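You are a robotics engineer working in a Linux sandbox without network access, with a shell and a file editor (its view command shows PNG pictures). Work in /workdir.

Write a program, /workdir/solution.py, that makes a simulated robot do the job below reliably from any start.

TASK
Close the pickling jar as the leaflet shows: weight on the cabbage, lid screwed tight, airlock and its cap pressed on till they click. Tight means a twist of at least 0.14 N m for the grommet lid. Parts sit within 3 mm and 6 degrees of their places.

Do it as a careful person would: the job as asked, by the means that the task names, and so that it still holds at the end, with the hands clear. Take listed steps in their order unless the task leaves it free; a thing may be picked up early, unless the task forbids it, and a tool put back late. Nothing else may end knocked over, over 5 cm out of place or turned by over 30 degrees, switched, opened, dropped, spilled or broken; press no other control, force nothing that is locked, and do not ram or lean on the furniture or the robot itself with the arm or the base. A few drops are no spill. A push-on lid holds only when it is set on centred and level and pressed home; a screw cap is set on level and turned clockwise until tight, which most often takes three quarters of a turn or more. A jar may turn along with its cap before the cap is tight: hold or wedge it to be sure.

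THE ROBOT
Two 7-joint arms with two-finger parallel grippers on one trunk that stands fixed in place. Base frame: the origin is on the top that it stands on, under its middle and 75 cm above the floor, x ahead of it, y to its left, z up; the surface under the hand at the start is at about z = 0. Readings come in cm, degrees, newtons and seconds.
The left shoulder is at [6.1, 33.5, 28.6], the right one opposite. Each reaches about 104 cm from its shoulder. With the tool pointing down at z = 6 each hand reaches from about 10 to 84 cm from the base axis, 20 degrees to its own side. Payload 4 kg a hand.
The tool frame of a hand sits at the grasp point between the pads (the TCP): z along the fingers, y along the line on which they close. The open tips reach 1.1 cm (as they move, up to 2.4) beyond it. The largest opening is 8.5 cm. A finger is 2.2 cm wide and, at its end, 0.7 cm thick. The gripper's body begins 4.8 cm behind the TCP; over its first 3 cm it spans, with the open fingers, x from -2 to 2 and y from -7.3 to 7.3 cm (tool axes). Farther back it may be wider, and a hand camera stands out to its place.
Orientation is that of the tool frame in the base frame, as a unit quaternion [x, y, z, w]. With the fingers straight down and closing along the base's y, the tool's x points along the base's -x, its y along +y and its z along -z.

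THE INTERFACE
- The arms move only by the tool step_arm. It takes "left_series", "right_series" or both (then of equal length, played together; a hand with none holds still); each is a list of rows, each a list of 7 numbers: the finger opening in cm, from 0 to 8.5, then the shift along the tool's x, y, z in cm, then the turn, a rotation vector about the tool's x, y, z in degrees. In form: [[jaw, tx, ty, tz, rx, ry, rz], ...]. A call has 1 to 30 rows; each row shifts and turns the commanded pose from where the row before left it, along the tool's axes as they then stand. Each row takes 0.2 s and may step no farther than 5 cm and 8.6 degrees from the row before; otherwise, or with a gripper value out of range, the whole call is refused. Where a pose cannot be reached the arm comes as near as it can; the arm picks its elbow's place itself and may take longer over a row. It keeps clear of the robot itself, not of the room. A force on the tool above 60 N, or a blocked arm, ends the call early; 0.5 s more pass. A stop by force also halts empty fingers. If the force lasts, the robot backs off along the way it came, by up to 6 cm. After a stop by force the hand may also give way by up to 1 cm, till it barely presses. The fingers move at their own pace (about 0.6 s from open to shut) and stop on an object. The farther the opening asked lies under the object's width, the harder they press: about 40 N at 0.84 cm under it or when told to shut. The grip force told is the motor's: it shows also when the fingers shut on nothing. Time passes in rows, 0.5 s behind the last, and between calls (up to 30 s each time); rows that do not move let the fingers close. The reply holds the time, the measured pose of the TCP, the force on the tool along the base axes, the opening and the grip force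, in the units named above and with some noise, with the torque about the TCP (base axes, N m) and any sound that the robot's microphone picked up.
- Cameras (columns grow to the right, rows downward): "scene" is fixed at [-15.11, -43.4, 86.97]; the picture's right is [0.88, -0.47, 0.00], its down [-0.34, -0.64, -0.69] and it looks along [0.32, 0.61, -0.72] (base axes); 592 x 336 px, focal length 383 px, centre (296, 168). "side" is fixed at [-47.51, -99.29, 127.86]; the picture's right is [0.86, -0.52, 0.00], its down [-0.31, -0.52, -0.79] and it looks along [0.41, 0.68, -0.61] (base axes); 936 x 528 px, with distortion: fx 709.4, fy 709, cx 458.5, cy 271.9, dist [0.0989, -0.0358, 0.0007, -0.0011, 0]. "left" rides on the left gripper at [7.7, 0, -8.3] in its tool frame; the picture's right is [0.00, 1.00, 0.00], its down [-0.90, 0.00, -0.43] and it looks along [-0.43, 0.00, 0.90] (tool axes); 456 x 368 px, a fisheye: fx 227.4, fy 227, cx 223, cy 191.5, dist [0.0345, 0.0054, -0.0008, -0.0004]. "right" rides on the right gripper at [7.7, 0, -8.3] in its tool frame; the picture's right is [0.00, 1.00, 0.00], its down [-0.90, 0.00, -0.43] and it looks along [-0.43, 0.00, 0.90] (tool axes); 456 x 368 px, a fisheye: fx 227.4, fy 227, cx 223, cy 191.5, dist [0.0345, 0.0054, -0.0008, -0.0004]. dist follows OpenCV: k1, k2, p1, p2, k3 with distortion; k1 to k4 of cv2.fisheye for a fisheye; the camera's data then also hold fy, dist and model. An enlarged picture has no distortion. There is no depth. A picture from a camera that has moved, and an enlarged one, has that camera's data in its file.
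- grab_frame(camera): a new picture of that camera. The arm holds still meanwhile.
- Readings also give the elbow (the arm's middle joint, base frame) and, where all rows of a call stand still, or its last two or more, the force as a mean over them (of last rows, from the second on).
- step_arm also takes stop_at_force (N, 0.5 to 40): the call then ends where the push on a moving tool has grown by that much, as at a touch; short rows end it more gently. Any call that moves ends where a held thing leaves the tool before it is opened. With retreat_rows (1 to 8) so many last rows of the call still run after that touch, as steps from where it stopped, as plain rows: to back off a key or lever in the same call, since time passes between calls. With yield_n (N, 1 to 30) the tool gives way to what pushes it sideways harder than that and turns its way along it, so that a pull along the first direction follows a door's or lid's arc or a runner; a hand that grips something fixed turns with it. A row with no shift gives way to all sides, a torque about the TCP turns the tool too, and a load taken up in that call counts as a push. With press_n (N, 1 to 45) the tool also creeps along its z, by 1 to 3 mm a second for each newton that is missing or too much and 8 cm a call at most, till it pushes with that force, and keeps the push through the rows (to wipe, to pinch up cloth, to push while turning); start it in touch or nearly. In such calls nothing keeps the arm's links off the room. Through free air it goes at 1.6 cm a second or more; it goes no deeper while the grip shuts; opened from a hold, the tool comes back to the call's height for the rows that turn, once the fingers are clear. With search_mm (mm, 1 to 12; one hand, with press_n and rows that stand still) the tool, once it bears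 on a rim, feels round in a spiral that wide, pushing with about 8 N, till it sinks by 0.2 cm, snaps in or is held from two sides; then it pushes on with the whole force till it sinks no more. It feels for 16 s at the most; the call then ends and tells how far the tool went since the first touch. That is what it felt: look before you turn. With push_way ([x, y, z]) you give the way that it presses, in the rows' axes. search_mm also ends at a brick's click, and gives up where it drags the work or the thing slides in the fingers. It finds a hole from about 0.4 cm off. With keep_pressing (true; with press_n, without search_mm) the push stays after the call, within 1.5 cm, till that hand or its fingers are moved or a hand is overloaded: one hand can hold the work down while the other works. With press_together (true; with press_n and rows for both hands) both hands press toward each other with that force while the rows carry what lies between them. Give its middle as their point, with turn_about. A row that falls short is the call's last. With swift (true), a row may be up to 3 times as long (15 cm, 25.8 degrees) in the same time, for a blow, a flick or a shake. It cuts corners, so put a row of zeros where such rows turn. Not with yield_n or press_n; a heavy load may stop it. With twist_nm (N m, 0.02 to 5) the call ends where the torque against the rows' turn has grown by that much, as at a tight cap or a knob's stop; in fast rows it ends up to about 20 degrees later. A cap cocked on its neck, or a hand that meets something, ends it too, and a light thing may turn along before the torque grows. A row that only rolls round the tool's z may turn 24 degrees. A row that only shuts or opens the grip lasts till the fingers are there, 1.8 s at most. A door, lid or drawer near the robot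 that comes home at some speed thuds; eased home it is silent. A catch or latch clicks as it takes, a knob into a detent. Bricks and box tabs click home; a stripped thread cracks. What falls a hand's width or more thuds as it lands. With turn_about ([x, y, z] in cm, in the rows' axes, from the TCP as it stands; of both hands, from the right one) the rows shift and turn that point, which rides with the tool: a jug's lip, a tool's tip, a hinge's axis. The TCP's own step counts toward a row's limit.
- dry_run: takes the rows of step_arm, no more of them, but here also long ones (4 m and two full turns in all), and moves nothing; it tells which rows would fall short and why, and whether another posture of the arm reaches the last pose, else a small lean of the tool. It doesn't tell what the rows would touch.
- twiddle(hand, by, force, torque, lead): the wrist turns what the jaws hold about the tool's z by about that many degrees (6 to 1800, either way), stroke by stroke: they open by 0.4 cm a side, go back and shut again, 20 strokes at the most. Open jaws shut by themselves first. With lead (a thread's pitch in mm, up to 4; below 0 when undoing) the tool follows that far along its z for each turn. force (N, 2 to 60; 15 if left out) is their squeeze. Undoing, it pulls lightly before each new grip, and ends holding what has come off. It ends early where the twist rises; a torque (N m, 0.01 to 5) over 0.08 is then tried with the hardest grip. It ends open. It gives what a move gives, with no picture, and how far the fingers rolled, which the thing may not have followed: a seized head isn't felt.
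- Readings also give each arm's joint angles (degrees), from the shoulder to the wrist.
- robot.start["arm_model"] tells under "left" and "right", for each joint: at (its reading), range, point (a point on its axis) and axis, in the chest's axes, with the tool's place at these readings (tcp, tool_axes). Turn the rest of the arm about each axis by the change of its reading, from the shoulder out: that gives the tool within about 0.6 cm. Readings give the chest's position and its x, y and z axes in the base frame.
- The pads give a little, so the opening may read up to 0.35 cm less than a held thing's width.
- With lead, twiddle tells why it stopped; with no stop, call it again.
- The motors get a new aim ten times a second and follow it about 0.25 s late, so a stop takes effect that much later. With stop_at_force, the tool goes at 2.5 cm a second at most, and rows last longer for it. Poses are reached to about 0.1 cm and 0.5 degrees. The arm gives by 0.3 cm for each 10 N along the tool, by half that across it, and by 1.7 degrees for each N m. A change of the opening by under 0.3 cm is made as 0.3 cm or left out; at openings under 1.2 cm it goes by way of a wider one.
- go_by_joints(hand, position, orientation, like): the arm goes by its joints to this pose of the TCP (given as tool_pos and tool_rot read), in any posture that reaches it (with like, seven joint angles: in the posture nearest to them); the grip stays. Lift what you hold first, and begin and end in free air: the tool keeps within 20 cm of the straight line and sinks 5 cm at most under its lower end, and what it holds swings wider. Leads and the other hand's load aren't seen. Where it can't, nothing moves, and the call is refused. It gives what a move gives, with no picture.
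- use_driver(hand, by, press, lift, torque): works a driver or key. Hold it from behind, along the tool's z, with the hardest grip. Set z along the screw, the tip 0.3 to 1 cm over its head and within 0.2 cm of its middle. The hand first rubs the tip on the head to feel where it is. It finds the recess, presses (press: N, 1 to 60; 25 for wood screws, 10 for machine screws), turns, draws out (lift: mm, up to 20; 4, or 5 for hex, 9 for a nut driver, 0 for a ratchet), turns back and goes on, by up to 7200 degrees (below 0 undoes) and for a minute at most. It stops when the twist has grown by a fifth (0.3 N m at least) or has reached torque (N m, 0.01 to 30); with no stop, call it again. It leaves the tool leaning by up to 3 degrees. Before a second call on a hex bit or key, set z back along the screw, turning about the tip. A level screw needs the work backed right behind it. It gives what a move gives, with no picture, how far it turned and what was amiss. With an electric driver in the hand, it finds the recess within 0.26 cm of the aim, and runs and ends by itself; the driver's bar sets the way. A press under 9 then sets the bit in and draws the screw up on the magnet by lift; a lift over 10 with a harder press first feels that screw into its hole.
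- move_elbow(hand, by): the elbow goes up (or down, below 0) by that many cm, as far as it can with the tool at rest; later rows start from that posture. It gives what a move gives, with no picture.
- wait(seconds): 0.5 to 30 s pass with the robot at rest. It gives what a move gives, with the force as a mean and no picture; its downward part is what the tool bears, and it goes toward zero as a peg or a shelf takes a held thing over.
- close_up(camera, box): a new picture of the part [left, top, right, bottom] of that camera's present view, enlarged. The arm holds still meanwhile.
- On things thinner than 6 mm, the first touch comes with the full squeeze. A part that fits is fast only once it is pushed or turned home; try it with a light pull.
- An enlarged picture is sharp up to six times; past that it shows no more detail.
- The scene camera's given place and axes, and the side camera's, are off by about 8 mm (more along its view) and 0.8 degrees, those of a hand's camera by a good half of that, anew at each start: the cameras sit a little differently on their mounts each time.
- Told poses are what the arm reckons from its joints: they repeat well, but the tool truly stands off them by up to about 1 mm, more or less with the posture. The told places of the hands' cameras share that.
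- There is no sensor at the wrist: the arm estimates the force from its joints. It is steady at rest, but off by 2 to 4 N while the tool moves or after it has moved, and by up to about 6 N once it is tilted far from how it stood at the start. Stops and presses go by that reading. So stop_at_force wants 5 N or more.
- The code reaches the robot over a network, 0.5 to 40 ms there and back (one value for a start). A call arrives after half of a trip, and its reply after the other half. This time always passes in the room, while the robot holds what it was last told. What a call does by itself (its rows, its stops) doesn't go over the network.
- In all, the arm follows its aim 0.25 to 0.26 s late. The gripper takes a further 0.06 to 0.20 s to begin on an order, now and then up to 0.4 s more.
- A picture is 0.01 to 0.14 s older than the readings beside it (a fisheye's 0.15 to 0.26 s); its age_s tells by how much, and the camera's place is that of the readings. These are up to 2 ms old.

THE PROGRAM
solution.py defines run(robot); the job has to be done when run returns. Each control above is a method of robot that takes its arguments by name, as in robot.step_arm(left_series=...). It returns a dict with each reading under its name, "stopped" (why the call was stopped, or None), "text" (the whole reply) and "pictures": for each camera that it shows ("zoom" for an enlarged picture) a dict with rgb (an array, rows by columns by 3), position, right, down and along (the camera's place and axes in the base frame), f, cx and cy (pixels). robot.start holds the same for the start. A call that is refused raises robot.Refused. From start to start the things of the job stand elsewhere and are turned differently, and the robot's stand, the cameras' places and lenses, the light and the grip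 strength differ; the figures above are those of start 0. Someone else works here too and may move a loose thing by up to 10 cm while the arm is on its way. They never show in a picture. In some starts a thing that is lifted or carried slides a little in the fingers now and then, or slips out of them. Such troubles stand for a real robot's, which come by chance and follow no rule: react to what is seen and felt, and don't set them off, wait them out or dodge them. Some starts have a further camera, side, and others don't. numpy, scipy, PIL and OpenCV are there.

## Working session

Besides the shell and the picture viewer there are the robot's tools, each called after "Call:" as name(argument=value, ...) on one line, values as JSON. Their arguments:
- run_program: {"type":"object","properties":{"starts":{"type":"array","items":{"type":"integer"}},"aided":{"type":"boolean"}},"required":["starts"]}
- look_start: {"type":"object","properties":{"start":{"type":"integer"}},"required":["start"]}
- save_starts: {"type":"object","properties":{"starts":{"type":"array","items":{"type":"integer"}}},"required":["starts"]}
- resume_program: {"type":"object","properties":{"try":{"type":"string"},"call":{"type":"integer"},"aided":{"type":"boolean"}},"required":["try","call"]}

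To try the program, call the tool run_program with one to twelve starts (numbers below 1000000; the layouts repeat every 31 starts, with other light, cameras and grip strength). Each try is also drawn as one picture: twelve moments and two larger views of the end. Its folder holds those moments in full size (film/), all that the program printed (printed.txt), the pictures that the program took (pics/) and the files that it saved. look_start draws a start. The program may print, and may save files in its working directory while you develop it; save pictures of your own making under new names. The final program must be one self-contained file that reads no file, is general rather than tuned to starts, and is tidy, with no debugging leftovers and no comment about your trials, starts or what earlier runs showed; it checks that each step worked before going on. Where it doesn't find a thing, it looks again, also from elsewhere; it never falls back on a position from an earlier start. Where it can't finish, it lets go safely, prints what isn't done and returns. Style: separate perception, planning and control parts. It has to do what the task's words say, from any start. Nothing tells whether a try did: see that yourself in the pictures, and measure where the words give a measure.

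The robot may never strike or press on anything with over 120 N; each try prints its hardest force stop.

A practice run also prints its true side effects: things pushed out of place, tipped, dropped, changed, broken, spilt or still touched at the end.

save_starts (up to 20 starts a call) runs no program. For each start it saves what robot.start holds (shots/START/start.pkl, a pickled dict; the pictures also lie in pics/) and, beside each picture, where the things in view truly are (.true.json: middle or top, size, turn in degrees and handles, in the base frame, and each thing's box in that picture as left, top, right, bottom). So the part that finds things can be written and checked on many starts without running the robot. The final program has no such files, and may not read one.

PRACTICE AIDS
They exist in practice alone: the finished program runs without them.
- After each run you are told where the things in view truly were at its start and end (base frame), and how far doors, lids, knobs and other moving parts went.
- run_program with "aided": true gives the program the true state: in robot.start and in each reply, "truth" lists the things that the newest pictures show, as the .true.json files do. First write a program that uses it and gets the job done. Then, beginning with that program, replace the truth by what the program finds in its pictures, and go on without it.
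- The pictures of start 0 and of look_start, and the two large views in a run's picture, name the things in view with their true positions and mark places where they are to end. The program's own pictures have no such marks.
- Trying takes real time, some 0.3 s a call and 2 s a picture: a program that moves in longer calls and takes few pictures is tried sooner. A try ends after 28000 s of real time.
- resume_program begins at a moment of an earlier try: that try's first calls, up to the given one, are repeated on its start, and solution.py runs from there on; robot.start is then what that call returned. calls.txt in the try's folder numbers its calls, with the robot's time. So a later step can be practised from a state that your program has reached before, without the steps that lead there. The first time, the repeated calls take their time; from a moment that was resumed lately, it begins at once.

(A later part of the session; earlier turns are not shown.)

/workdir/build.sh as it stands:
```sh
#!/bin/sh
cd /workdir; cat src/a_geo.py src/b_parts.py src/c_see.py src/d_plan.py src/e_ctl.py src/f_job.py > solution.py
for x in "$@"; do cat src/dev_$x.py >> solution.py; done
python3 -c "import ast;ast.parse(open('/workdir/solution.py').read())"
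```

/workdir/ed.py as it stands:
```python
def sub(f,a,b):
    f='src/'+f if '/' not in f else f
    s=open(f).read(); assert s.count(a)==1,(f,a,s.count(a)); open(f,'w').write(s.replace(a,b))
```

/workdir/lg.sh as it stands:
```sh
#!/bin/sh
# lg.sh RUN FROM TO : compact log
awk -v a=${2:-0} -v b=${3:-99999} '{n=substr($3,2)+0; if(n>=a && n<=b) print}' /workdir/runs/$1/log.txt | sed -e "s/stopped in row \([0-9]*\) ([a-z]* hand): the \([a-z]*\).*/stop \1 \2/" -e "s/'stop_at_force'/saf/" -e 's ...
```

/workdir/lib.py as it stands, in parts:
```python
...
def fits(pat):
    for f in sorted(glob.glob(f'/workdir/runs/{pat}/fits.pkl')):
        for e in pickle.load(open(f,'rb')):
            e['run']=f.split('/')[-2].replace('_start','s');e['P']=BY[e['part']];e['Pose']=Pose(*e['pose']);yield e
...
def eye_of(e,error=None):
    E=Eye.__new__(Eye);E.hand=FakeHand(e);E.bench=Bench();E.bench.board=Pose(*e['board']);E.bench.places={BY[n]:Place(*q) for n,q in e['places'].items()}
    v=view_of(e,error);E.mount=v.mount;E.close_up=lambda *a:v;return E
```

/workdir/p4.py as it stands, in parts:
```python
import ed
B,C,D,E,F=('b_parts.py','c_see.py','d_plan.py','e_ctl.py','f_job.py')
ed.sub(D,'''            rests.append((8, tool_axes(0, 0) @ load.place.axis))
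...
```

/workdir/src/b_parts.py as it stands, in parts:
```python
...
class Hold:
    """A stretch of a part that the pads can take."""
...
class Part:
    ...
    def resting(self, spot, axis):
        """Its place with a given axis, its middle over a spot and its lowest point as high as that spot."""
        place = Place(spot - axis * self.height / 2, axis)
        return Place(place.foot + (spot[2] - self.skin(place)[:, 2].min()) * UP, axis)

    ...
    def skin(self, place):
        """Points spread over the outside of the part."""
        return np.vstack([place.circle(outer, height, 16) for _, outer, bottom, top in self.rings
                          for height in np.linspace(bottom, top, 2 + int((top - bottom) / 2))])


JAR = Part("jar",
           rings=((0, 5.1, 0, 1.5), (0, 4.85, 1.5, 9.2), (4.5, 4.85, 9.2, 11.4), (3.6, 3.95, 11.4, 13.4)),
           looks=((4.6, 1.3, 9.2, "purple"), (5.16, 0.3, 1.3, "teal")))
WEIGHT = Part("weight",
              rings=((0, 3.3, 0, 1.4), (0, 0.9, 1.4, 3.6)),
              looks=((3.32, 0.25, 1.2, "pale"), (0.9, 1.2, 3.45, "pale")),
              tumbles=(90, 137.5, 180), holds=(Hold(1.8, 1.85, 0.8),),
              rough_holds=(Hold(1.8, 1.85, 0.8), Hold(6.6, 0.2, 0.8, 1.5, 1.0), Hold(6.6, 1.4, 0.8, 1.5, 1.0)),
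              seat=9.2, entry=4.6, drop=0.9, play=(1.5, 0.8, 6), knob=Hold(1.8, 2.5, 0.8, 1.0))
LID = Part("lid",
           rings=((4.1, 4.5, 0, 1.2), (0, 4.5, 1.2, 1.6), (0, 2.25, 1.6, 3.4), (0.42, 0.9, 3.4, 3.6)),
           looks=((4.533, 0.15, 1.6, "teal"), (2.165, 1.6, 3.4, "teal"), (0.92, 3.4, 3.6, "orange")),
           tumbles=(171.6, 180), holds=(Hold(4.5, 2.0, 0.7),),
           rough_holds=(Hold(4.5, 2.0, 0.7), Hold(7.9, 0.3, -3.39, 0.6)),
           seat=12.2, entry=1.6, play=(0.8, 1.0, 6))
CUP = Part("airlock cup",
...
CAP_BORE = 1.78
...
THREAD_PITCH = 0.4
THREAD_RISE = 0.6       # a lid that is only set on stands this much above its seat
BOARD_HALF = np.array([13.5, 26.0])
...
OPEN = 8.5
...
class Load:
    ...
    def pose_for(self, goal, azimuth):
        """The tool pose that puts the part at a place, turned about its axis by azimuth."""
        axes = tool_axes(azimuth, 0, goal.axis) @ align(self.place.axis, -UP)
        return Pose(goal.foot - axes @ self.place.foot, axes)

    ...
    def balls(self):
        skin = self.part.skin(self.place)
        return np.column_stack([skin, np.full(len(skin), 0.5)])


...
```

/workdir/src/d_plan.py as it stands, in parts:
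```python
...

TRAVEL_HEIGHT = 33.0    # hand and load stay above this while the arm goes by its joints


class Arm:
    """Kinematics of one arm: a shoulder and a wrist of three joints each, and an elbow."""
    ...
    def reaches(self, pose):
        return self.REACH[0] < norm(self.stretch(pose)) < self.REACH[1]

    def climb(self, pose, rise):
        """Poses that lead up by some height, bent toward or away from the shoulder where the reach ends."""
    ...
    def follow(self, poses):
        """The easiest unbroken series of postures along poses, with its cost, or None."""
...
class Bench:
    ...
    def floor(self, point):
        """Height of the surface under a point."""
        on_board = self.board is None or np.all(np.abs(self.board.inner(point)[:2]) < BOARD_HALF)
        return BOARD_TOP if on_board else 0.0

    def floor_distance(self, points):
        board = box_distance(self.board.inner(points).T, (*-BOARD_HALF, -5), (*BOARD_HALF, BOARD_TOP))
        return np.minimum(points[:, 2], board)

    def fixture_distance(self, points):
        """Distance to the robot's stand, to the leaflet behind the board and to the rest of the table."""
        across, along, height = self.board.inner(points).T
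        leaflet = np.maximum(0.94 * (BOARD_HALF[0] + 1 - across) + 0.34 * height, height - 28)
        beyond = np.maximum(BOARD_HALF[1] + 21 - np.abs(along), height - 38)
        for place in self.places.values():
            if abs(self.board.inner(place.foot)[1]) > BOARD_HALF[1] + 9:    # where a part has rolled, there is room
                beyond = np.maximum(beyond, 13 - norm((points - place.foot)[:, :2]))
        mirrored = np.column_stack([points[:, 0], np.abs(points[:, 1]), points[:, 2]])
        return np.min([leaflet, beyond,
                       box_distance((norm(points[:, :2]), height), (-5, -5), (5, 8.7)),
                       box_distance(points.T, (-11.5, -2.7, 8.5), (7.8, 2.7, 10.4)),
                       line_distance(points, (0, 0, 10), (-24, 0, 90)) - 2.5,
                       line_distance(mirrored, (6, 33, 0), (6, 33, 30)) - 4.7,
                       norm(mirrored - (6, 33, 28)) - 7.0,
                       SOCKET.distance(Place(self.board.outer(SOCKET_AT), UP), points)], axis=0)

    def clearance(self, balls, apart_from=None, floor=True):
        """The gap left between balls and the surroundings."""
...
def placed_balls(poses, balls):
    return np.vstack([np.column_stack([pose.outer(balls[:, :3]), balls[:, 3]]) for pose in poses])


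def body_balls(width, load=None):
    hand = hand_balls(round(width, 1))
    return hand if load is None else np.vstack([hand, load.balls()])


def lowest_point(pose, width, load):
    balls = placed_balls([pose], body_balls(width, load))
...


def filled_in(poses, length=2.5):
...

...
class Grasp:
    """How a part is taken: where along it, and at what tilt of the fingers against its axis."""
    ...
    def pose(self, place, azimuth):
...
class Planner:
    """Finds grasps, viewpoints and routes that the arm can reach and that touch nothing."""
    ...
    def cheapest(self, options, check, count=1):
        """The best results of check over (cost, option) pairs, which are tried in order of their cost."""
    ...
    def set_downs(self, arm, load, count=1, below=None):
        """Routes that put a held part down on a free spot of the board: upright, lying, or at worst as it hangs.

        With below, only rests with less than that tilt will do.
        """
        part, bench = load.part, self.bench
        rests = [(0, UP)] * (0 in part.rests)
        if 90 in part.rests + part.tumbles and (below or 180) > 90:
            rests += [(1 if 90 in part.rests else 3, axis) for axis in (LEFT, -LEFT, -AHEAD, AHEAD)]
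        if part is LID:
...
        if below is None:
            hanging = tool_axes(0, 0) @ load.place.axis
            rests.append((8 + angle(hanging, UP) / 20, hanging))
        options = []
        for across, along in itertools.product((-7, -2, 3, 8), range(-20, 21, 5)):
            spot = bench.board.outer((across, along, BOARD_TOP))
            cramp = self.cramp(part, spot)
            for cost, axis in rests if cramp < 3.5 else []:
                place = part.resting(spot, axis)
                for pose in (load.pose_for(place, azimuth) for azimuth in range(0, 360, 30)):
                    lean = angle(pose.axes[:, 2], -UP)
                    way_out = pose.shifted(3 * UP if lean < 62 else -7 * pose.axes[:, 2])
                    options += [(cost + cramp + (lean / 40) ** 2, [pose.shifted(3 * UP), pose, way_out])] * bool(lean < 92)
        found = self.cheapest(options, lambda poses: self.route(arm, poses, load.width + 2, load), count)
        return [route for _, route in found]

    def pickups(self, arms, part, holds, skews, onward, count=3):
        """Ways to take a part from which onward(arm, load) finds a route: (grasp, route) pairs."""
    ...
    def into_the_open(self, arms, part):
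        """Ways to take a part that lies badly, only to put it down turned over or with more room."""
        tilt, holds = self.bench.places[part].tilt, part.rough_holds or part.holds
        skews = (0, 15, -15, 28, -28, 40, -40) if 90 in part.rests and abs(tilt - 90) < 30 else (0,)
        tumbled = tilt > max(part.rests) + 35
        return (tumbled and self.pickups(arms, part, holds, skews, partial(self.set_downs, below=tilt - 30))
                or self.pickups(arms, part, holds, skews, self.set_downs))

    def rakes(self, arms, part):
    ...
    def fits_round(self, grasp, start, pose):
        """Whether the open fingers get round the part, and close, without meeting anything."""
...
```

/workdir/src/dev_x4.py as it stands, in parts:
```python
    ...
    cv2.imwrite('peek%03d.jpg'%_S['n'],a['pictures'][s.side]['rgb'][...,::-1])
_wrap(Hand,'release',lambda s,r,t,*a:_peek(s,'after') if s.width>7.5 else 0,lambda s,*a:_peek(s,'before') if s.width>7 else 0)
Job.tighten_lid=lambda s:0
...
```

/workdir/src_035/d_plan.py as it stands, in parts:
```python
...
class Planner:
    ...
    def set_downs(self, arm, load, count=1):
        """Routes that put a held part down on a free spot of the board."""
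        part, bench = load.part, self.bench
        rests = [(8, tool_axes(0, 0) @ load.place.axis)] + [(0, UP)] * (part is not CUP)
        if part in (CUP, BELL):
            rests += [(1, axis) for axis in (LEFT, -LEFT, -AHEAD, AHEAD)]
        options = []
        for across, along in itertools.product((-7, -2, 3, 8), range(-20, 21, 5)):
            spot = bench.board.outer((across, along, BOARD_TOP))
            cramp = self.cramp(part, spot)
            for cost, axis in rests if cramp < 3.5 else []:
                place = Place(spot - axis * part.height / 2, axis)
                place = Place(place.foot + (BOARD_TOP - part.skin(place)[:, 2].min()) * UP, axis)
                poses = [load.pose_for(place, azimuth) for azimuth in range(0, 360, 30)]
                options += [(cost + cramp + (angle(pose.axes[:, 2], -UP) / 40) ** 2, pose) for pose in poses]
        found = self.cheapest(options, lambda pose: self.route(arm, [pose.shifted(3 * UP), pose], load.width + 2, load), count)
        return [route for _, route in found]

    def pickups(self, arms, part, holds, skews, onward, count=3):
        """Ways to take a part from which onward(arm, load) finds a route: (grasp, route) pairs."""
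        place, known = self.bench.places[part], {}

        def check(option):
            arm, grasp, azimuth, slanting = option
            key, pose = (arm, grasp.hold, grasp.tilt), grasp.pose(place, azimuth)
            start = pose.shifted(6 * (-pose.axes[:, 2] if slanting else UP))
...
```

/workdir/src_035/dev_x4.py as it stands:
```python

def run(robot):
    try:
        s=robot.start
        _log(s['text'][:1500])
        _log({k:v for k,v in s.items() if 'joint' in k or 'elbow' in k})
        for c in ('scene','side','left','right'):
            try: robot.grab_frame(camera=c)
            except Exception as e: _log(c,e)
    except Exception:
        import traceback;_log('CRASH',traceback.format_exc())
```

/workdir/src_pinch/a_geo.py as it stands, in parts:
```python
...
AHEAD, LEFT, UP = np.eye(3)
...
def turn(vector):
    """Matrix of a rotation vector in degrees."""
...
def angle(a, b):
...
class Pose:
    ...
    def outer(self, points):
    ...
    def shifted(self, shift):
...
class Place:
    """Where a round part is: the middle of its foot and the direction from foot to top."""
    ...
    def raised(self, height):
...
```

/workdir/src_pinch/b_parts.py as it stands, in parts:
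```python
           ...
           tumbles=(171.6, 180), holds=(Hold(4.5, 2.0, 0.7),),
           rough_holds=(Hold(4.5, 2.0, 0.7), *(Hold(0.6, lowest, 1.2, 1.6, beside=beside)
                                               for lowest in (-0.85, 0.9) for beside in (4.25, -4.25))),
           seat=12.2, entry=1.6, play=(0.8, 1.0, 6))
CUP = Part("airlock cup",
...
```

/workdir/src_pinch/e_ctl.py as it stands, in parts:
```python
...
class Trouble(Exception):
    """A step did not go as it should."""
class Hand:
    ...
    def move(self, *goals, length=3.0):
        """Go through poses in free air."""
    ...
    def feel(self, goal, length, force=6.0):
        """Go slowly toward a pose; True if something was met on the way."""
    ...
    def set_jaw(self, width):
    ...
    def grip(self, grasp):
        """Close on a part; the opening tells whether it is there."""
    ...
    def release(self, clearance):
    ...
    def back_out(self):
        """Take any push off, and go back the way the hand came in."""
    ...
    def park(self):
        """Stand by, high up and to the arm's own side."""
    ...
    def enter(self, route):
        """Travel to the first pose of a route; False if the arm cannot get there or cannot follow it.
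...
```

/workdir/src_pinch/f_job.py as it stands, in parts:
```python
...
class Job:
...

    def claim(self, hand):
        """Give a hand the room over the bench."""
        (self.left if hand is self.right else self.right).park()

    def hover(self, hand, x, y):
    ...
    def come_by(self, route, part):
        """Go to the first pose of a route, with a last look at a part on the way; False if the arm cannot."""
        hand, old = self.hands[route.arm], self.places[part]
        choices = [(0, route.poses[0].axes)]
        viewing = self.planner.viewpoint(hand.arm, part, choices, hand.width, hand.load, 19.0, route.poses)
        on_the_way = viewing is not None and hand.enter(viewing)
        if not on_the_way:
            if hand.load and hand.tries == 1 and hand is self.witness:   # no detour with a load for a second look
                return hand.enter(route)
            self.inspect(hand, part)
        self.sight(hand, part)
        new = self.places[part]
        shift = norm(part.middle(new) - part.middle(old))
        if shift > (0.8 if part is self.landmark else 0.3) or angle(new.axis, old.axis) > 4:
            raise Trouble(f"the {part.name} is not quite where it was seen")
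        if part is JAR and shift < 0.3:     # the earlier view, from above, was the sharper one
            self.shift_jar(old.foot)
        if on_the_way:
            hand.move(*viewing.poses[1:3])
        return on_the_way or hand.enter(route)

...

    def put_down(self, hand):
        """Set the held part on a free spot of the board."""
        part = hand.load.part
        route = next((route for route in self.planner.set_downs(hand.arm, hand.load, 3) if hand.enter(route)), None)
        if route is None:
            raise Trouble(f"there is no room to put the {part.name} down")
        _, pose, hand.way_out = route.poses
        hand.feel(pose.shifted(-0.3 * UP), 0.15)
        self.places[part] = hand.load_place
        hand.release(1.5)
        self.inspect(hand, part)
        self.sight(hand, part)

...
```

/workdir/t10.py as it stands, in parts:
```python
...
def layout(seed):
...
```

Call:
resume_program(try="041_start93", call=203, aided=true)

```text
start 93: the program ran to its end; ended at 469 s after 46 calls; force stops 0; side effects: pk lid was dropped, not set down; pk weight was dropped, not set down; picture: runs/046_start93/film.png
truly, at the start (base frame, cm): pickling jar middle [22.0, 2.0, 7.8], turned -90.0 degrees; pickle weight middle [35.1, 20.9, 2.9], turned 92.0 degrees; float bell middle [12.7, 4.8, 3.7], turned -115.0 degrees; grommet lid middle [23.8, 18.2, 2.9], turned -10.0 degrees; airlock cup middle [12.6, 16.4, 2.8], turned -85.0 degrees; vent cap middle [22.2, -21.1, 2.1], turned 43.0 degrees; nutcracker lever middle [40.8, 60.0, 19.6], turned to -95.0 degrees (shut -95.0, open 0.0); pastry dough middle [57.1, 44.0, 3.3]; masa ball middle [50.1, 29.9, 3.3]; pastry board middle [57.0, 40.0, 0.8], turned 180.0 degrees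; pickling leaflet middle [50.5, 3.0, 13.3], turned -90.0 degrees; scrap cup middle [55.0, 59.5, 3.0], turned 180.0 degrees; butter churn crank middle [72.0, 63.1, 23.7], turned to -0.0 degrees (shut 0.0, open 360.0); masa ball middle [59.1, 28.9, 3.3]; nutcracker middle [28.5, 60.0, 3.4], turned -90.0 degrees; walnut middle [48.8, 68.9, 1.9], turned 1.0 degrees
truly, at the end (base frame, cm): pickling jar middle [22.0, 2.0, 7.8], turned -90.0 degrees; pickle weight middle [22.0, 1.8, 12.1], turned -79.0 degrees; float bell middle [12.7, 4.8, 3.7], turned -115.0 degrees; grommet lid middle [32.3, 3.3, 2.9], turned -129.0 degrees; airlock cup middle [12.6, 16.4, 2.9], turned 7.0 degrees; vent cap middle [22.2, -21.1, 2.1], turned 43.0 degrees; pickling board middle [25.5, 3.0, 2.1], turned -90.0 degrees; pickling leaflet middle [50.6, 3.0, 13.3], turned -90.0 degrees; bean jug middle [47.0, -27.1, 4.3], turned -90.0 degrees; cherry stoner plunger middle [27.0, 79.0, 18.7], slid to -0.0 (shut 0.0, open 3.4); nutcracker lever middle [40.8, 60.0, 19.6], turned to -95.0 degrees (shut -95.0, open 0.0); masa ball middle [50.1, 29.9, 3.3]; masa ball middle [59.1, 28.9, 3.3]
truly, parts that move: nutcracker lever turns from -95 (shut) to 0 (open) degrees: -95 at the start, -95 to -95 on the way, -95 at the end; butter churn crank turns from 0 (shut) to 360 (open) degrees: -0 at the start, -0 to -0 on the way, -0 at the end; cherry stoner plunger slides from 0 (shut) to 34 (open) mm: -0 at the start, -0 to -0 on the way, -0 at the end
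Trouble: the lid is not quite where it was seen
Trouble: the fingers did not close on the lid
Trouble: the lid is not quite where it was seen
Trouble: the fingers did not close on the lid
False
```

```bash
cd /workdir; r=$(ls runs | tail -1); echo $r; ./lg.sh $r 0 400 150 | grep "PEEK\|TROUBLE\|pickups\|grip\|enter f\|see lid\|CRASH\|rakes" | sed 's/ [rl] \[.*//' | head -40
```

```text
046_start93
 350.4 15 #6 fit see lid q0.93 s0.81 [32.22 1.14 4.81] t175.6 err [ 0.05 -0.25 0.11] true tilt 180
 350.4 23 #9 pickups lid deliveries 3s []
 350.4 29 #9 pickups lid turn over 6s []
 350.4 35 #9 pickups lid set_downs 6s [('right', 7.9, -125, 0, 27.6), ('right', 7.9, -125, 0, 28.0)]
 385.3 60 #15 fit see lid q0.97 s0.90 [32.13 1.27 4.71] t179.8 err [ 0.03 -0.22 0.01] true tilt 180
 385.3 60 #15 TROUBLE the lid is not quite where it was seen
 388.2 64 #16 pickups lid deliveries 2s []
 388.2 70 #16 pickups lid turn over 5s []
 388.2 75 #16 pickups lid set_downs 6s [('right', 7.9, -125, 0, 27.0)]
 405.5 88 #21 fit see lid q1.00 s0.80 [32.18 1.18 4.8 ] t178.3 err [ 0.04 -0.35 0.1 ] true tilt 180
 414.6 97 #27 PEEK after [([32.3, 2.1, 2.9], 180)] None
 414.6 97 #27 TROUBLE the fingers did not close on the lid
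 418.3 102 #29 pickups lid deliveries 2s []
 418.3 108 #29 pickups lid turn over 6s []
 418.3 114 #29 pickups lid set_downs 6s [('right', 7.9, -125, 0, 25.9), ('right', 7.9, -125, 0, 27.3)]
 437.4 128 #34 fit see lid q1.00 s0.85 [32.21 1.87 4.8 ] t178.3 err [-0.05 -0.27 0.1 ] true tilt 180
 437.4 128 #34 TROUBLE the lid is not quite where it was seen
 440.3 133 #35 pickups lid deliveries 2s []
 440.3 139 #35 pickups lid turn over 6s []
 440.3 146 #35 pickups lid set_downs 7s [('right', 7.9, -125, 0, 27.6)]
 460.3 162 #40 fit see lid q1.00 s0.93 [32.3 1.87 4.69] t180.0 err [-0. -0.23 -0.01] true tilt 180
 469.2 171 #46 PEEK after [([32.3, 3.3, 2.9], 180)] None
 469.2 171 #46 TROUBLE the fingers did not close on the lid
```

```bash
cd /workdir; cp src_pinch/b_parts.py src_pinch/d_plan.py src_pinch/f_job.py src/; python3 - <<'E'
import ed
ed.sub('b_parts.py','''           rough_holds=(Hold(4.5, 2.0, 0.7), *(Hold(0.6, lowest, 1.2, 1.6, beside=beside)
                                               for lowest in (-0.85, 0.9) for beside in (4.25, -4.25))),
           seat=12.2''','''           seat=12.2''')
ed.sub('b_parts.py','''LID_LEAN = 55           # a lid that is let go at this tilt topples upright
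''','''LID_SKIRT = tuple(Hold(0.5, lowest, 0.8, 1.7, beside=beside) for lowest in (0.8, 0.25, -0.3) for beside in (4.28, -4.28))
''')
ed.sub('d_plan.py','''        if part is LID:
            rests += [(3, turn(azimuth * UP) @ turn(LID_LEAN * LEFT) @ UP) for azimuth in range(0, 360, 30)]
''','')
ed.sub('d_plan.py','''                for pose in (load.pose_for(place, azimuth) for azimuth in range(0, 360, 30)):
                    lean = angle(pose.axes[:, 2], -UP)
                    way_out = pose.shifted(3 * UP if lean < 62 else -7 * pose.axes[:, 2])
                    options += [(cost + cramp + (lean / 40) ** 2, [pose.shifted(3 * UP), pose, way_out])] * bool(lean < 92)
        found = self.cheapest(options, lambda poses: self.route(arm, poses, load.width + 2, load), count)
        return [route for _, route in found]
''','''                poses = [load.pose_for(place, azimuth) for azimuth in range(0, 360, 30)]
                options += [(cost + cramp + (angle(pose.axes[:, 2], -UP) / 40) ** 2, pose) for pose in poses]
        found = self.cheapest(options, lambda pose: self.route(arm, [pose.shifted(3 * UP), pose], load.width + 2, load), count)
        return [route for _, route in found]

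    def meetings(self, arm, load, count=1, giving=True):
        """Routes to the spot where the lid goes from hand to hand, with its knob toward the hand that takes it."""
        place = Place(np.array(MEETING), LEFT * np.sign(arm.shoulder[1]) * (-1 if giving else 1))
        poses = [load.pose_for(place, azimuth) for azimuth in range(0, 360, 30)]
        options = [(0, [pose.shifted(-10 * pose.axes[:, 2]), pose]) for pose in poses]
        return [route for _, route in self.cheapest(options, lambda way: self.route(arm, way, load.width + 2, load), count)]
''')
ed.sub('d_plan.py','''goes by its joints
''','''goes by its joints
MEETING = (38.0, 0.0, 47.0)     # in front of the robot and above everything on the table
''')
ed.sub('d_plan.py','''        tumbled = tilt > max(part.rests) + 35
''','''        tumbled = tilt > max(part.rests) + 35
        if tumbled and part is LID:
            return self.pickups(arms, part, LID_SKIRT, skews, self.meetings)
''')
ed.sub('f_job.py','''        part = hand.load.part
        route = next((route for route in self.planner.set_downs''','''        part = hand.load.part
        if part is LID and hand.load.place.axis[2] > 0:
            hand = self.hand_over(hand)
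        route = next((route for route in self.planner.set_downs''')
ed.sub('f_job.py','''        _, pose, hand.way_out = route.poses
        hand.feel(pose.shifted(-0.3 * UP), 0.15)''','''        hand.way_out, pose = route.poses
        hand.feel(pose.shifted(-0.3 * UP), 0.15)''')
ed.sub('f_job.py','''    def put_down(self, hand):''','''    def hand_over(self, giver):
        """Pass a lid that lay upside down to the other hand, which takes it by the knob; returns that hand."""
        taker, grasp = self.other(giver), Grasp(LID, LID.holds[0], 0)
        taker.set_jaw(OPEN)
        give, take = (next((route for route in self.planner.meetings(hand.arm, load, 4, hand is giver) if hand.enter(route)), None)
                      for hand, load in ((giver, giver.load), (taker, grasp.load())))
        if give is None or take is None:
            raise Trouble("the hands cannot meet")
        giver.move(give.poses[1])
        giver.way_out, taker.way_out = give.poses[0], take.poses[0]
        taker.feel(take.poses[1], 0.5)
        taker.grip(grasp)
        giver.release(1.5)
        giver.back_out()
        taker.back_out()
        giver.park()
        return taker

    def put_down(self, hand):''')
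ed.sub('f_job.py','''    def claim(self, hand):
        """Give a hand the room over the bench."""
        (self.left if hand is self.right else self.right).park()
''','''    def other(self, hand):
        return self.left if hand is self.right else self.right

    def claim(self, hand):
        """Give a hand the room over the bench."""
        self.other(hand).park()
''')
ed.sub('f_job.py','''or angle(new.axis, old.axis) > 4:''','''or angle(new.axis, old.axis) > (4 if new.tilt < 150 else 10):''')
E
cat > t21.py <<'E'
from t2 import *
from t10 import layout
for seed in range(int(sys.argv[2]),int(sys.argv[3])):
    b=layout(seed);r=np.random.default_rng(seed+99);part=LID;b.places[WEIGHT]=b.places[JAR].raised(WEIGHT.seat);del b.places[part]
    while True:
        c=b.board.outer((r.uniform(-19,10),r.uniform(-22,22),0));c[2]=b.floor(c)
        pl=part.resting(c,turn(r.uniform(0,360)*UP)@turn(float(sys.argv[1])*LEFT)@UP);S=part.skin(pl)
        if b.clearance(np.column_stack([S,np.zeros(len(S))]),None,False)>.3 and b.floor_distance(S).min()>-.05: break
    b.places[part]=pl;A={s:Arm(st,s) for s in('right','left')};arms=[(A['right'],0),(A['left'],1.5)];P=Planner(b);t=time.time()
    w=P.into_the_open(arms,part);o='NONE'
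    if w:
        g,ro=w[0];del b.places[part];T=A['left' if ro.arm.side=='right' else 'right'];L=Grasp(LID,LID.holds[0],0).load()
        m=P.meetings(ro.arm,g.load(),4);k=P.meetings(T,L,4,False);s=P.set_downs(T,L)
        o='%s l%.1f t%d c%.1f give %s take %s down %s'%(ro.arm.side[0],g.hold.lowest,g.tilt,ro.cost,[round(float(x.cost),1) for x in m],[round(float(x.cost),1) for x in k],[round(float(x.cost),1) for x in s])
    print(seed,b.board.origin[:2],c[:2].round(),o,'%.0fs'%(time.time()-t),flush=True)
E
(timeout 500 python3 t21.py 180 12 22 > v/a.txt 2>&1 &  timeout 500 python3 t21.py 171.6 2 12 > v/b.txt 2>&1; wait); cat v/a.txt v/b.txt
```

```text
12 [ 30.2 -31. ] [ 30. -19.] r l0.8 t180 c8.2 give [1.6, 1.6, 1.6, 1.6] take [1.8, 1.9, 2.2, 2.3] down [] 8s
13 [30  8] [35. -2.] r l0.8 t180 c8.2 give [1.6, 1.7, 2.0, 2.1] take [1.8, 1.8, 1.9, 1.9] down [0.6] 4s
14 [25.5  3. ] [  9. -12.] l l0.8 t180 c9.5 give [1.5, 1.5, 1.6, 1.6] take [1.8, 1.8, 1.8, 1.9] down [3.3] 9s
15 [ 25.6 -10.6] [ 28. -26.] r l0.8 t180 c10.1 give [1.8, 1.8, 1.8, 1.8] take [1.8, 1.8, 1.9, 1.9] down [1.9] 4s
16 [ 25.5 -37. ] [ 30. -59.] r l0.8 t180 c8.3 give [1.8, 1.8, 1.8, 1.8] take [1.8, 1.9, 2.2, 2.3] down [] 6s
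17 [ 30.2 -31. ] [ 39. -31.] r l0.8 t180 c8.5 give [1.6, 1.6, 1.6, 1.6] take [1.8, 1.9, 2.2, 2.3] down [] 8s
18 [30  8] [36. -7.] r l0.8 t180 c8.1 give [1.6, 1.7, 2.0, 2.1] take [1.8, 1.8, 1.9, 1.9] down [2.9] 4s
19 [ 25.5 -37. ] [ 33. -18.] r l0.8 t180 c9.2 give [1.8, 1.8, 1.8, 1.8] take [1.8, 1.9, 2.2, 2.3] down [] 6s
20 [30  8] [39. 18.] r l0.8 t180 c9.5 give [1.6, 1.7, 2.0, 2.1] take [1.8, 1.8, 1.9, 1.9] down [0.6] 3s
21 [25.5 -2. ] [ 31. -21.] r l0.8 t180 c8.9 give [1.8, 1.8, 1.8, 1.8] take [1.8, 1.8, 1.9, 1.9] down [2.4] 3s
2 [30  8] [38.  2.] r l0.8 t180 c9.2 give [1.6, 1.7, 2.0, 2.1] take [1.8, 1.8, 1.9, 1.9] down [0.6] 6s
3 [30  8] [37. 11.] r l0.8 t-180 c8.2 give [1.6, 1.7, 2.0, 2.1] take [1.8, 1.8, 1.9, 1.9] down [0.6] 3s
4 [ 30.2 -31. ] [ 36. -15.] r l0.8 t180 c9.6 give [1.6, 1.6, 1.6, 1.6] take [1.8, 1.9, 2.2, 2.3] down [] 9s
5 [ 30.2 -31. ] [ 36. -23.] r l0.8 t180 c8.6 give [1.6, 1.6, 1.6, 1.6] take [1.8, 1.9, 2.2, 2.3] down [] 9s
6 [ 25.5 -37. ] [ 25. -15.] r l0.8 t-180 c12.0 give [1.6, 1.6, 1.6, 1.6] take [1.8, 1.9, 2.2, 2.3] down [] 10s
7 [ 25.6 -10.6] [ 35. -31.] r l0.8 t-180 c10.8 give [1.8, 1.8, 1.8, 1.8] take [1.8, 1.8, 1.9, 1.9] down [4.0] 4s
8 [ 30.2 -31. ] [ 35. -43.] r l0.8 t180 c8.0 give [1.6, 1.6, 1.6, 1.6] take [1.8, 1.9, 2.2, 2.3] down [] 8s
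9 [ 25.5 -37. ] [ 31. -31.] r l0.8 t180 c11.1 give [1.6, 1.6, 1.6, 1.6] take [1.8, 1.9, 2.2, 2.3] down [] 5s
10 [ 30.2 -31. ] [ 27. -16.] r l0.8 t-180 c8.3 give [1.6, 1.6, 1.6, 1.6] take [1.8, 1.9, 2.2, 2.3] down [] 8s
11 [25.5  3. ] [33.  4.] r l0.8 t-180 c9.4 give [1.8, 1.8, 1.8, 1.8] take [1.8, 1.8, 1.9, 1.9] down [2.0] 4s
```

```bash
cd /workdir; python3 - <<'E'
import ed
ed.sub('d_plan.py','''        beyond = np.maximum(BOARD_HALF[1] + 21 - np.abs(along), height - 38)
''','''        tall = np.minimum(np.maximum(height - 38, 20 - points[:, 0]), height - 20)  # nothing tall stands by the arms' bases
        beyond = np.maximum(BOARD_HALF[1] + 21 - np.abs(along), tall)
''')
E
(timeout 500 python3 t21.py 180 12 20 > v/a.txt 2>&1 &  timeout 500 python3 t2.py 11 13 4 17 1 5 > v/b.txt 2>&1; wait); cat v/a.txt v/b.txt
```

```text
12 [ 30.2 -31. ] [ 30. -19.] r l0.8 t180 c8.2 give [1.6, 1.6, 1.6, 1.6] take [1.8, 1.9, 2.2, 2.3] down [5.5] 5s
13 [30  8] [35. -2.] r l0.8 t180 c8.2 give [1.6, 1.7, 2.0, 2.1] take [1.8, 1.8, 1.9, 1.9] down [0.6] 3s
14 [25.5  3. ] [  9. -12.] l l0.8 t180 c9.5 give [1.5, 1.5, 1.6, 1.6] take [1.8, 1.8, 1.8, 1.9] down [3.3] 9s
15 [ 25.6 -10.6] [ 28. -26.] r l0.8 t180 c10.1 give [1.8, 1.8, 1.8, 1.8] take [1.8, 1.8, 1.9, 1.9] down [1.9] 3s
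16 [ 25.5 -37. ] [ 30. -59.] r l0.8 t180 c8.3 give [1.8, 1.8, 1.8, 1.8] take [1.8, 1.9, 2.2, 2.3] down [5.5] 4s
17 [ 30.2 -31. ] [ 39. -31.] r l0.8 t180 c8.5 give [1.6, 1.6, 1.6, 1.6] take [1.8, 1.9, 2.2, 2.3] down [3.5] 4s
18 [30  8] [36. -7.] r l0.8 t180 c8.1 give [1.6, 1.7, 2.0, 2.1] take [1.8, 1.8, 1.9, 1.9] down [2.9] 4s
19 [ 25.5 -37. ] [ 33. -18.] r l0.8 t180 c9.2 give [1.8, 1.8, 1.8, 1.8] take [1.8, 1.9, 2.2, 2.3] down [2.7] 4s
016s11  cup r t99* c10.9 OPEN r t99 c7.8 12s | bell - OPEN - SHOVE l w8 [0.  6.4 0. ] c1.5 20s |  cap r t-27 c4.5 2s
016s4  cup r t65 c5.6 2s | bell r t0 c2.8 1s |  cap r t-20 c3.8 1s
```

```bash
cd /workdir; sed -i "s/if s.width>7.5 else 0/if s.width<3 else 0/; s/if s.width>7 else 0/if s.width<1 else 0/" src/dev_x4.py; ./build.sh log res x4
```

```text
(no output)
```

Call:
resume_program(try="041_start94", call=116, aided=true)

```text
start 94: the program ran to its end; ended at 300 s after 33 calls; force stops 0; side effects: none; picture: runs/047_start94/film.png
truly, at the start (base frame, cm): pickling jar middle [26.7, -32.1, 7.8], turned -89.0 degrees; pickle weight middle [30.1, -45.1, 2.9], turned -103.0 degrees; float bell middle [22.6, -51.1, 3.7], turned 92.0 degrees; grommet lid middle [29.8, -19.1, 2.9], turned -131.0 degrees; airlock cup middle [19.2, -18.3, 2.8], turned -179.0 degrees; vent cap middle [29.0, -54.1, 2.1], turned -34.0 degrees; masa ball middle [55.1, -5.1, 3.3]; masa ball middle [64.1, -6.1, 3.3]; pastry dough middle [62.0, 9.0, 3.3]; pastry board middle [62.0, 5.0, 0.8], turned 180.0 degrees; nutcracker lever middle [45.8, 25.0, 19.6], turned to -95.0 degrees (shut -95.0, open 0.0); pickling leaflet middle [55.7, -32.4, 13.3], turned -89.0 degrees; bean jug middle [52.0, -62.1, 4.3], turned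 -90.0 degrees; rolling pin middle [79.0, 6.0, 2.8], turned -90.0 degrees; pickling board middle [30.2, -31.0, 2.1], turned -89.0 degrees; butter churn crank middle [77.0, 28.1, 23.7], turned to -0.0 degrees (shut 0.0, open 360.0)
truly, at the end (base frame, cm): 
truly, parts that move: nutcracker lever turns from -95 (shut) to 0 (open) degrees: -95 at the start, -95 to -95 on the way, -95 at the end; butter churn crank turns from 0 (shut) to 360 (open) degrees: -0 at the start, -0 to -0 on the way, -0 at the end; cherry stoner plunger slides from 0 (shut) to 34 (open) mm: -0 at the start, -0 to -0 on the way, -0 at the end
Trouble: the lid is out of the fingers' reach
Trouble: the lid is out of the fingers' reach
Trouble: the lid is out of the fingers' reach
Trouble: the lid is out of the fingers' reach
False
```

```bash
cd /workdir; r=$(ls runs | tail -1); echo $r; ./lg.sh $r 0 400 150 | grep -v "move err" | sed 's/ [rl] \[.*//' | head -50
```

```text
047_start94
 202.3 19 #6 fit see lid q0.98 s0.80 [ 14.2 -27.93 3.71] t174.2 err [ 0.05 -0.04 0.12] true tilt 178
 202.3 22 #7 fit see airlock cup q0.31 s0.20 [ 1.11 -5.51 1.72] t89.6 err [-15.65 16.45 -1.05] true tilt 91
 202.3 25 #8 fit see airlock cup q0.92 s0.72 [ 22.72 -20.36 1.87] t91.6 err [-0.17 0.33 -1.04] true tilt 91
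 202.3 27 #9 fit see float bell q0.99 s0.73 [ 22.6 -51.06 1.1 ] t0.0 err [-0. 0.04 0. ] true tilt 0
 202.3 28 #10 fit see vent cap q1.00 s0.95 [ 28.93 -54.07 1.1 ] t0.0 err [-0.07 0.03 -0. ] true tilt 0
 202.3 28 #10 STEP screw_on
 202.3 31 #10 pickups lid deliveries 2s []
 202.3 40 #10 pickups lid meetings 10s []
 202.3 45 #10 rakes 4s []
 227.5 72 #15 fit see lid q1.00 s0.89 [ 14.36 -28.02 3.62] t179.9 err [ 0.06 -0.02 0.02] true tilt 180
 227.5 72 #15 TROUBLE the lid is out of the fingers' reach
 230.2 77 #16 pickups lid deliveries 3s []
 230.2 88 #16 pickups lid meetings 11s []
 230.2 93 #16 rakes 5s []
 251.8 115 #21 fit see lid q1.00 s0.87 [ 14.36 -28.01 3.62] t179.8 err [ 0.06 -0.02 0.02] true tilt 180
 251.8 115 #21 TROUBLE the lid is out of the fingers' reach
 254.5 120 #22 pickups lid deliveries 3s []
 254.5 130 #22 pickups lid meetings 10s []
 254.5 135 #22 rakes 5s []
 277.3 152 #27 fit see lid q1.00 s0.91 [ 14.36 -27.99 3.6 ] t180.0 err [0.06 0.01 0. ] true tilt 180
 277.3 152 #27 TROUBLE the lid is out of the fingers' reach
 280.0 156 #28 pickups lid deliveries 2s []
 280.0 165 #28 pickups lid meetings 8s []
 280.0 169 #28 rakes 5s []
 299.8 185 #33 fit see lid q1.00 s0.91 [ 14.36 -28.03 3.73] t178.2 err [0.09 0.01 0.13] true tilt 180
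 299.8 185 #33 TROUBLE the lid is out of the fingers' reach
 299.8 185 #33 END
```

```bash
cd /workdir; cat > t22.py <<'E'
from lib import *
e=[x for x in fits('047_start94')][-1];st=pickle.load(open('shots/94/start.pkl','rb'))
b=eye_of(e).bench;b.places[LID]=Place(*e['fit'][:2]);P=Planner(b);L=Arm(st,'left');place=b.places[LID]
for tilt in (180,165,150):
  for az in range(0,360,30):
    for h in LID_SKIRT:
        g=Grasp(LID,h,tilt);pose=g.pose(place,az);start=pose.shifted(6*UP)
        if g.bite<.65 or not P.fits_round(g,start,pose): continue
        lead=[*L.climb(start,TRAVEL_HEIGHT-lowest_point(start,g.opening,g.load()))[::-1],start];dense=filled_in(lead+[pose])
        f=L.follow(dense)
        print(tilt,az,h.lowest,h.beside,pose.origin,L.reaches(pose),'hand %.1f'%b.clearance(placed_balls(dense,body_balls(g.opening))),'load %.1f'%b.clearance(placed_balls(dense,g.load().balls()),LID,False),f and 'arm %.1f'%b.clearance(np.vstack([*map(L.balls,f[1][::-3])])))
E
python3 t22.py | head -30
```

```text
180 0 0.8 -4.28 [ 14.33 -23.79   5.49] True hand -0.9 load -2.2 arm 0.7
180 210 0.8 4.28 [ 16.47 -24.37   5.51] True hand -1.1 load -2.2 arm 1.6
180 240 0.8 4.28 [ 18.03 -25.94   5.5 ] True hand -0.4 load -2.3 arm 2.0
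```

```bash
cd /workdir; python3 - <<'E'
import ed
ed.sub('b_parts.py','''LID_SKIRT = tuple(Hold(0.5, lowest, 0.8, 1.7, beside=beside) for lowest in (0.8, 0.25, -0.3) for beside in (4.28, -4.28))
''','''LID_SKIRT = tuple(Hold(0.5, lowest, 1.2, 1.7, beside=beside)
                  for lowest in (0.85, 0.35, -0.2, -0.65, -0.85) for beside in (4.28, -4.28))
''')
E
./build.sh log res x4
```

```text
(no output)
```

Call:
resume_program(try="041_start94", call=116, aided=true)

```text
start 94: the program ran to its end; ended at 323 s after 52 calls; force stops 0; side effects: pk lid is still touched; picture: runs/048_start94/film.png
truly, at the start (base frame, cm): pickling jar middle [26.7, -32.1, 7.8], turned -89.0 degrees; pickle weight middle [30.1, -45.1, 2.9], turned -103.0 degrees; float bell middle [22.6, -51.1, 3.7], turned 92.0 degrees; grommet lid middle [29.8, -19.1, 2.9], turned -131.0 degrees; airlock cup middle [19.2, -18.3, 2.8], turned -179.0 degrees; vent cap middle [29.0, -54.1, 2.1], turned -34.0 degrees; masa ball middle [55.1, -5.1, 3.3]; masa ball middle [64.1, -6.1, 3.3]; pastry dough middle [62.0, 9.0, 3.3]; pastry board middle [62.0, 5.0, 0.8], turned 180.0 degrees; nutcracker lever middle [45.8, 25.0, 19.6], turned to -95.0 degrees (shut -95.0, open 0.0); pickling leaflet middle [55.7, -32.4, 13.3], turned -89.0 degrees; bean jug middle [52.0, -62.1, 4.3], turned -90.0 degrees; rolling pin middle [79.0, 6.0, 2.8], turned -90.0 degrees; pickling board middle [30.2, -31.0, 2.1], turned -89.0 degrees; butter churn crank middle [77.0, 28.1, 23.7], turned to -0.0 degrees (shut 0.0, open 360.0)
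truly, at the end (base frame, cm): pickling jar middle [26.7, -32.1, 7.8], turned -89.0 degrees; pickle weight middle [26.8, -32.1, 12.1], turned -93.0 degrees; float bell middle [22.6, -51.1, 3.7], turned 92.0 degrees; grommet lid middle [38.0, 11.9, 47.0], turned 1.0 degrees; airlock cup middle [19.2, -18.3, 2.8], turned -179.0 degrees; vent cap middle [29.0, -54.1, 2.1], turned -34.0 degrees; nutcracker lever middle [45.8, 25.0, 19.6], turned to -95.0 degrees (shut -95.0, open 0.0); cherry stoner plunger middle [32.0, 44.0, 18.7], slid to -0.0 (shut 0.0, open 3.4)
truly, parts that move: nutcracker lever turns from -95 (shut) to 0 (open) degrees: -95 at the start, -95 to -95 on the way, -95 at the end; butter churn crank turns from 0 (shut) to 360 (open) degrees: -0 at the start, -0 to -0 on the way, -0 at the end; cherry stoner plunger slides from 0 (shut) to 34 (open) mm: -0 at the start, -0 to -0 on the way, -0 at the end
Trouble: there is no room to put the lid down
Trouble: there is no room to put the lid down
Trouble: there is no room to put the lid down
Trouble: there is no room to put the lid down
False
```

```bash
cd /workdir; r=$(ls runs | tail -1); echo $r; ./lg.sh $r 10 400 150 | grep -v "move err" | sed 's/ [rl] \[.*//' | head -50
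```

```text
048_start94
 202.4 24 #10 fit see vent cap q1.00 s0.96 [ 28.91 -54.05 1.1 ] t0.0 err [-0.09 0.05 -0. ] true tilt 0
 202.4 24 #10 STEP screw_on
 202.4 25 #10 pickups lid deliveries 2s []
 202.4 39 #10 pickups lid meetings 14s [('right', 0.5, 150, 0, 9.6), ('left', 0.5, 150, 0, 10.1), ('right', 0.5, 150, 0, 10.6)]
 234.4 69 #16 fit see lid q1.00 s0.94 [ 14.33 -28.04 3.61] t179.8 err [ 0.02 -0.04 0.01] true tilt 180
 240.1 73 #19 step 12 {saf: 6.0} [13.48, -23.67, 5.33] F [-2.7, 0.4, 0.9] T 0.17 w 2.16 
 241.5 75 #20 grip right lid 0.4 [ 13.44 -23.78 5.32]
 253.9 96 #25 swing with load True
 291.7 141 #33 step 21 {saf: 6.0} [37.99, 4.1, 47.09] F [4.3, 1.6, 0.4] T -0.81 w 8.52 
 293.1 143 #34 grip left lid 4.64 [38. 4.15 47.14]
 293.1 144 #35 PEEK before [([38.0, 2.0, 47.2], 95)] 89.8371367465247
 294.3 146 #37 PEEK after [([38.0, 1.9, 47.2], 94)] None
 309.6 172 #41 REFUSED go_by_joints it found no way there; nothing moved
 309.6 172 #41 swing with load False
 309.6 172 #41 enter failed [ 32.4 -10.95 8.3 ]
 309.6 172 #42 REFUSED go_by_joints it found no way there; nothing moved
 309.6 173 #42 swing with load False
 309.6 173 #42 enter failed [ 32.49 -15.95 8.3 ]
 309.6 173 #43 REFUSED go_by_joints it found no way there; nothing moved
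 309.6 173 #43 swing with load False
 309.6 173 #43 enter failed [ 37.4 -10.86 8.3 ]
 309.6 173 #43 TROUBLE there is no room to put the lid down
 309.6 182 #44 REFUSED go_by_joints it found no way there; nothing moved
 309.6 182 #44 swing with load False
 309.6 182 #44 enter failed [ 32.4 -10.95 8.3 ]
 309.6 182 #45 REFUSED go_by_joints it found no way there; nothing moved
 309.6 182 #45 swing with load False
 309.6 182 #45 enter failed [ 32.49 -15.95 8.3 ]
 309.6 182 #46 REFUSED go_by_joints it found no way there; nothing moved
 309.6 182 #46 swing with load False
 309.6 182 #46 enter failed [ 37.4 -10.86 8.3 ]
 309.6 182 #46 TROUBLE there is no room to put the lid down
 309.6 189 #47 REFUSED go_by_joints it found no way there; nothing moved
 309.6 189 #47 swing with load False
 309.6 189 #47 enter failed [ 32.4 -10.95 8.3 ]
 309.6 190 #48 REFUSED go_by_joints it found no way there; nothing moved
 309.6 190 #48 swing with load False
 309.6 190 #48 enter failed [ 32.49 -15.95 8.3 ]
 309.6 190 #49 REFUSED go_by_joints it found no way there; nothing moved
 309.6 190 #49 swing with load False
 309.6 190 #49 enter failed [ 37.4 -10.86 8.3 ]
 309.6 190 #49 TROUBLE there is no room to put the lid down
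 309.6 196 #50 REFUSED go_by_joints it found no way there; nothing moved
 309.6 196 #50 swing with load False
 309.6 196 #50 enter failed [ 32.4 -10.95 8.3 ]
 309.6 197 #51 REFUSED go_by_joints it found no way there; nothing moved
 309.6 197 #51 swing with load False
 309.6 197 #51 enter failed [ 32.49 -15.95 8.3 ]
 309.6 197 #52 REFUSED go_by_joints it found no way there; nothing moved
 309.6 197 #52 swing with load False
```

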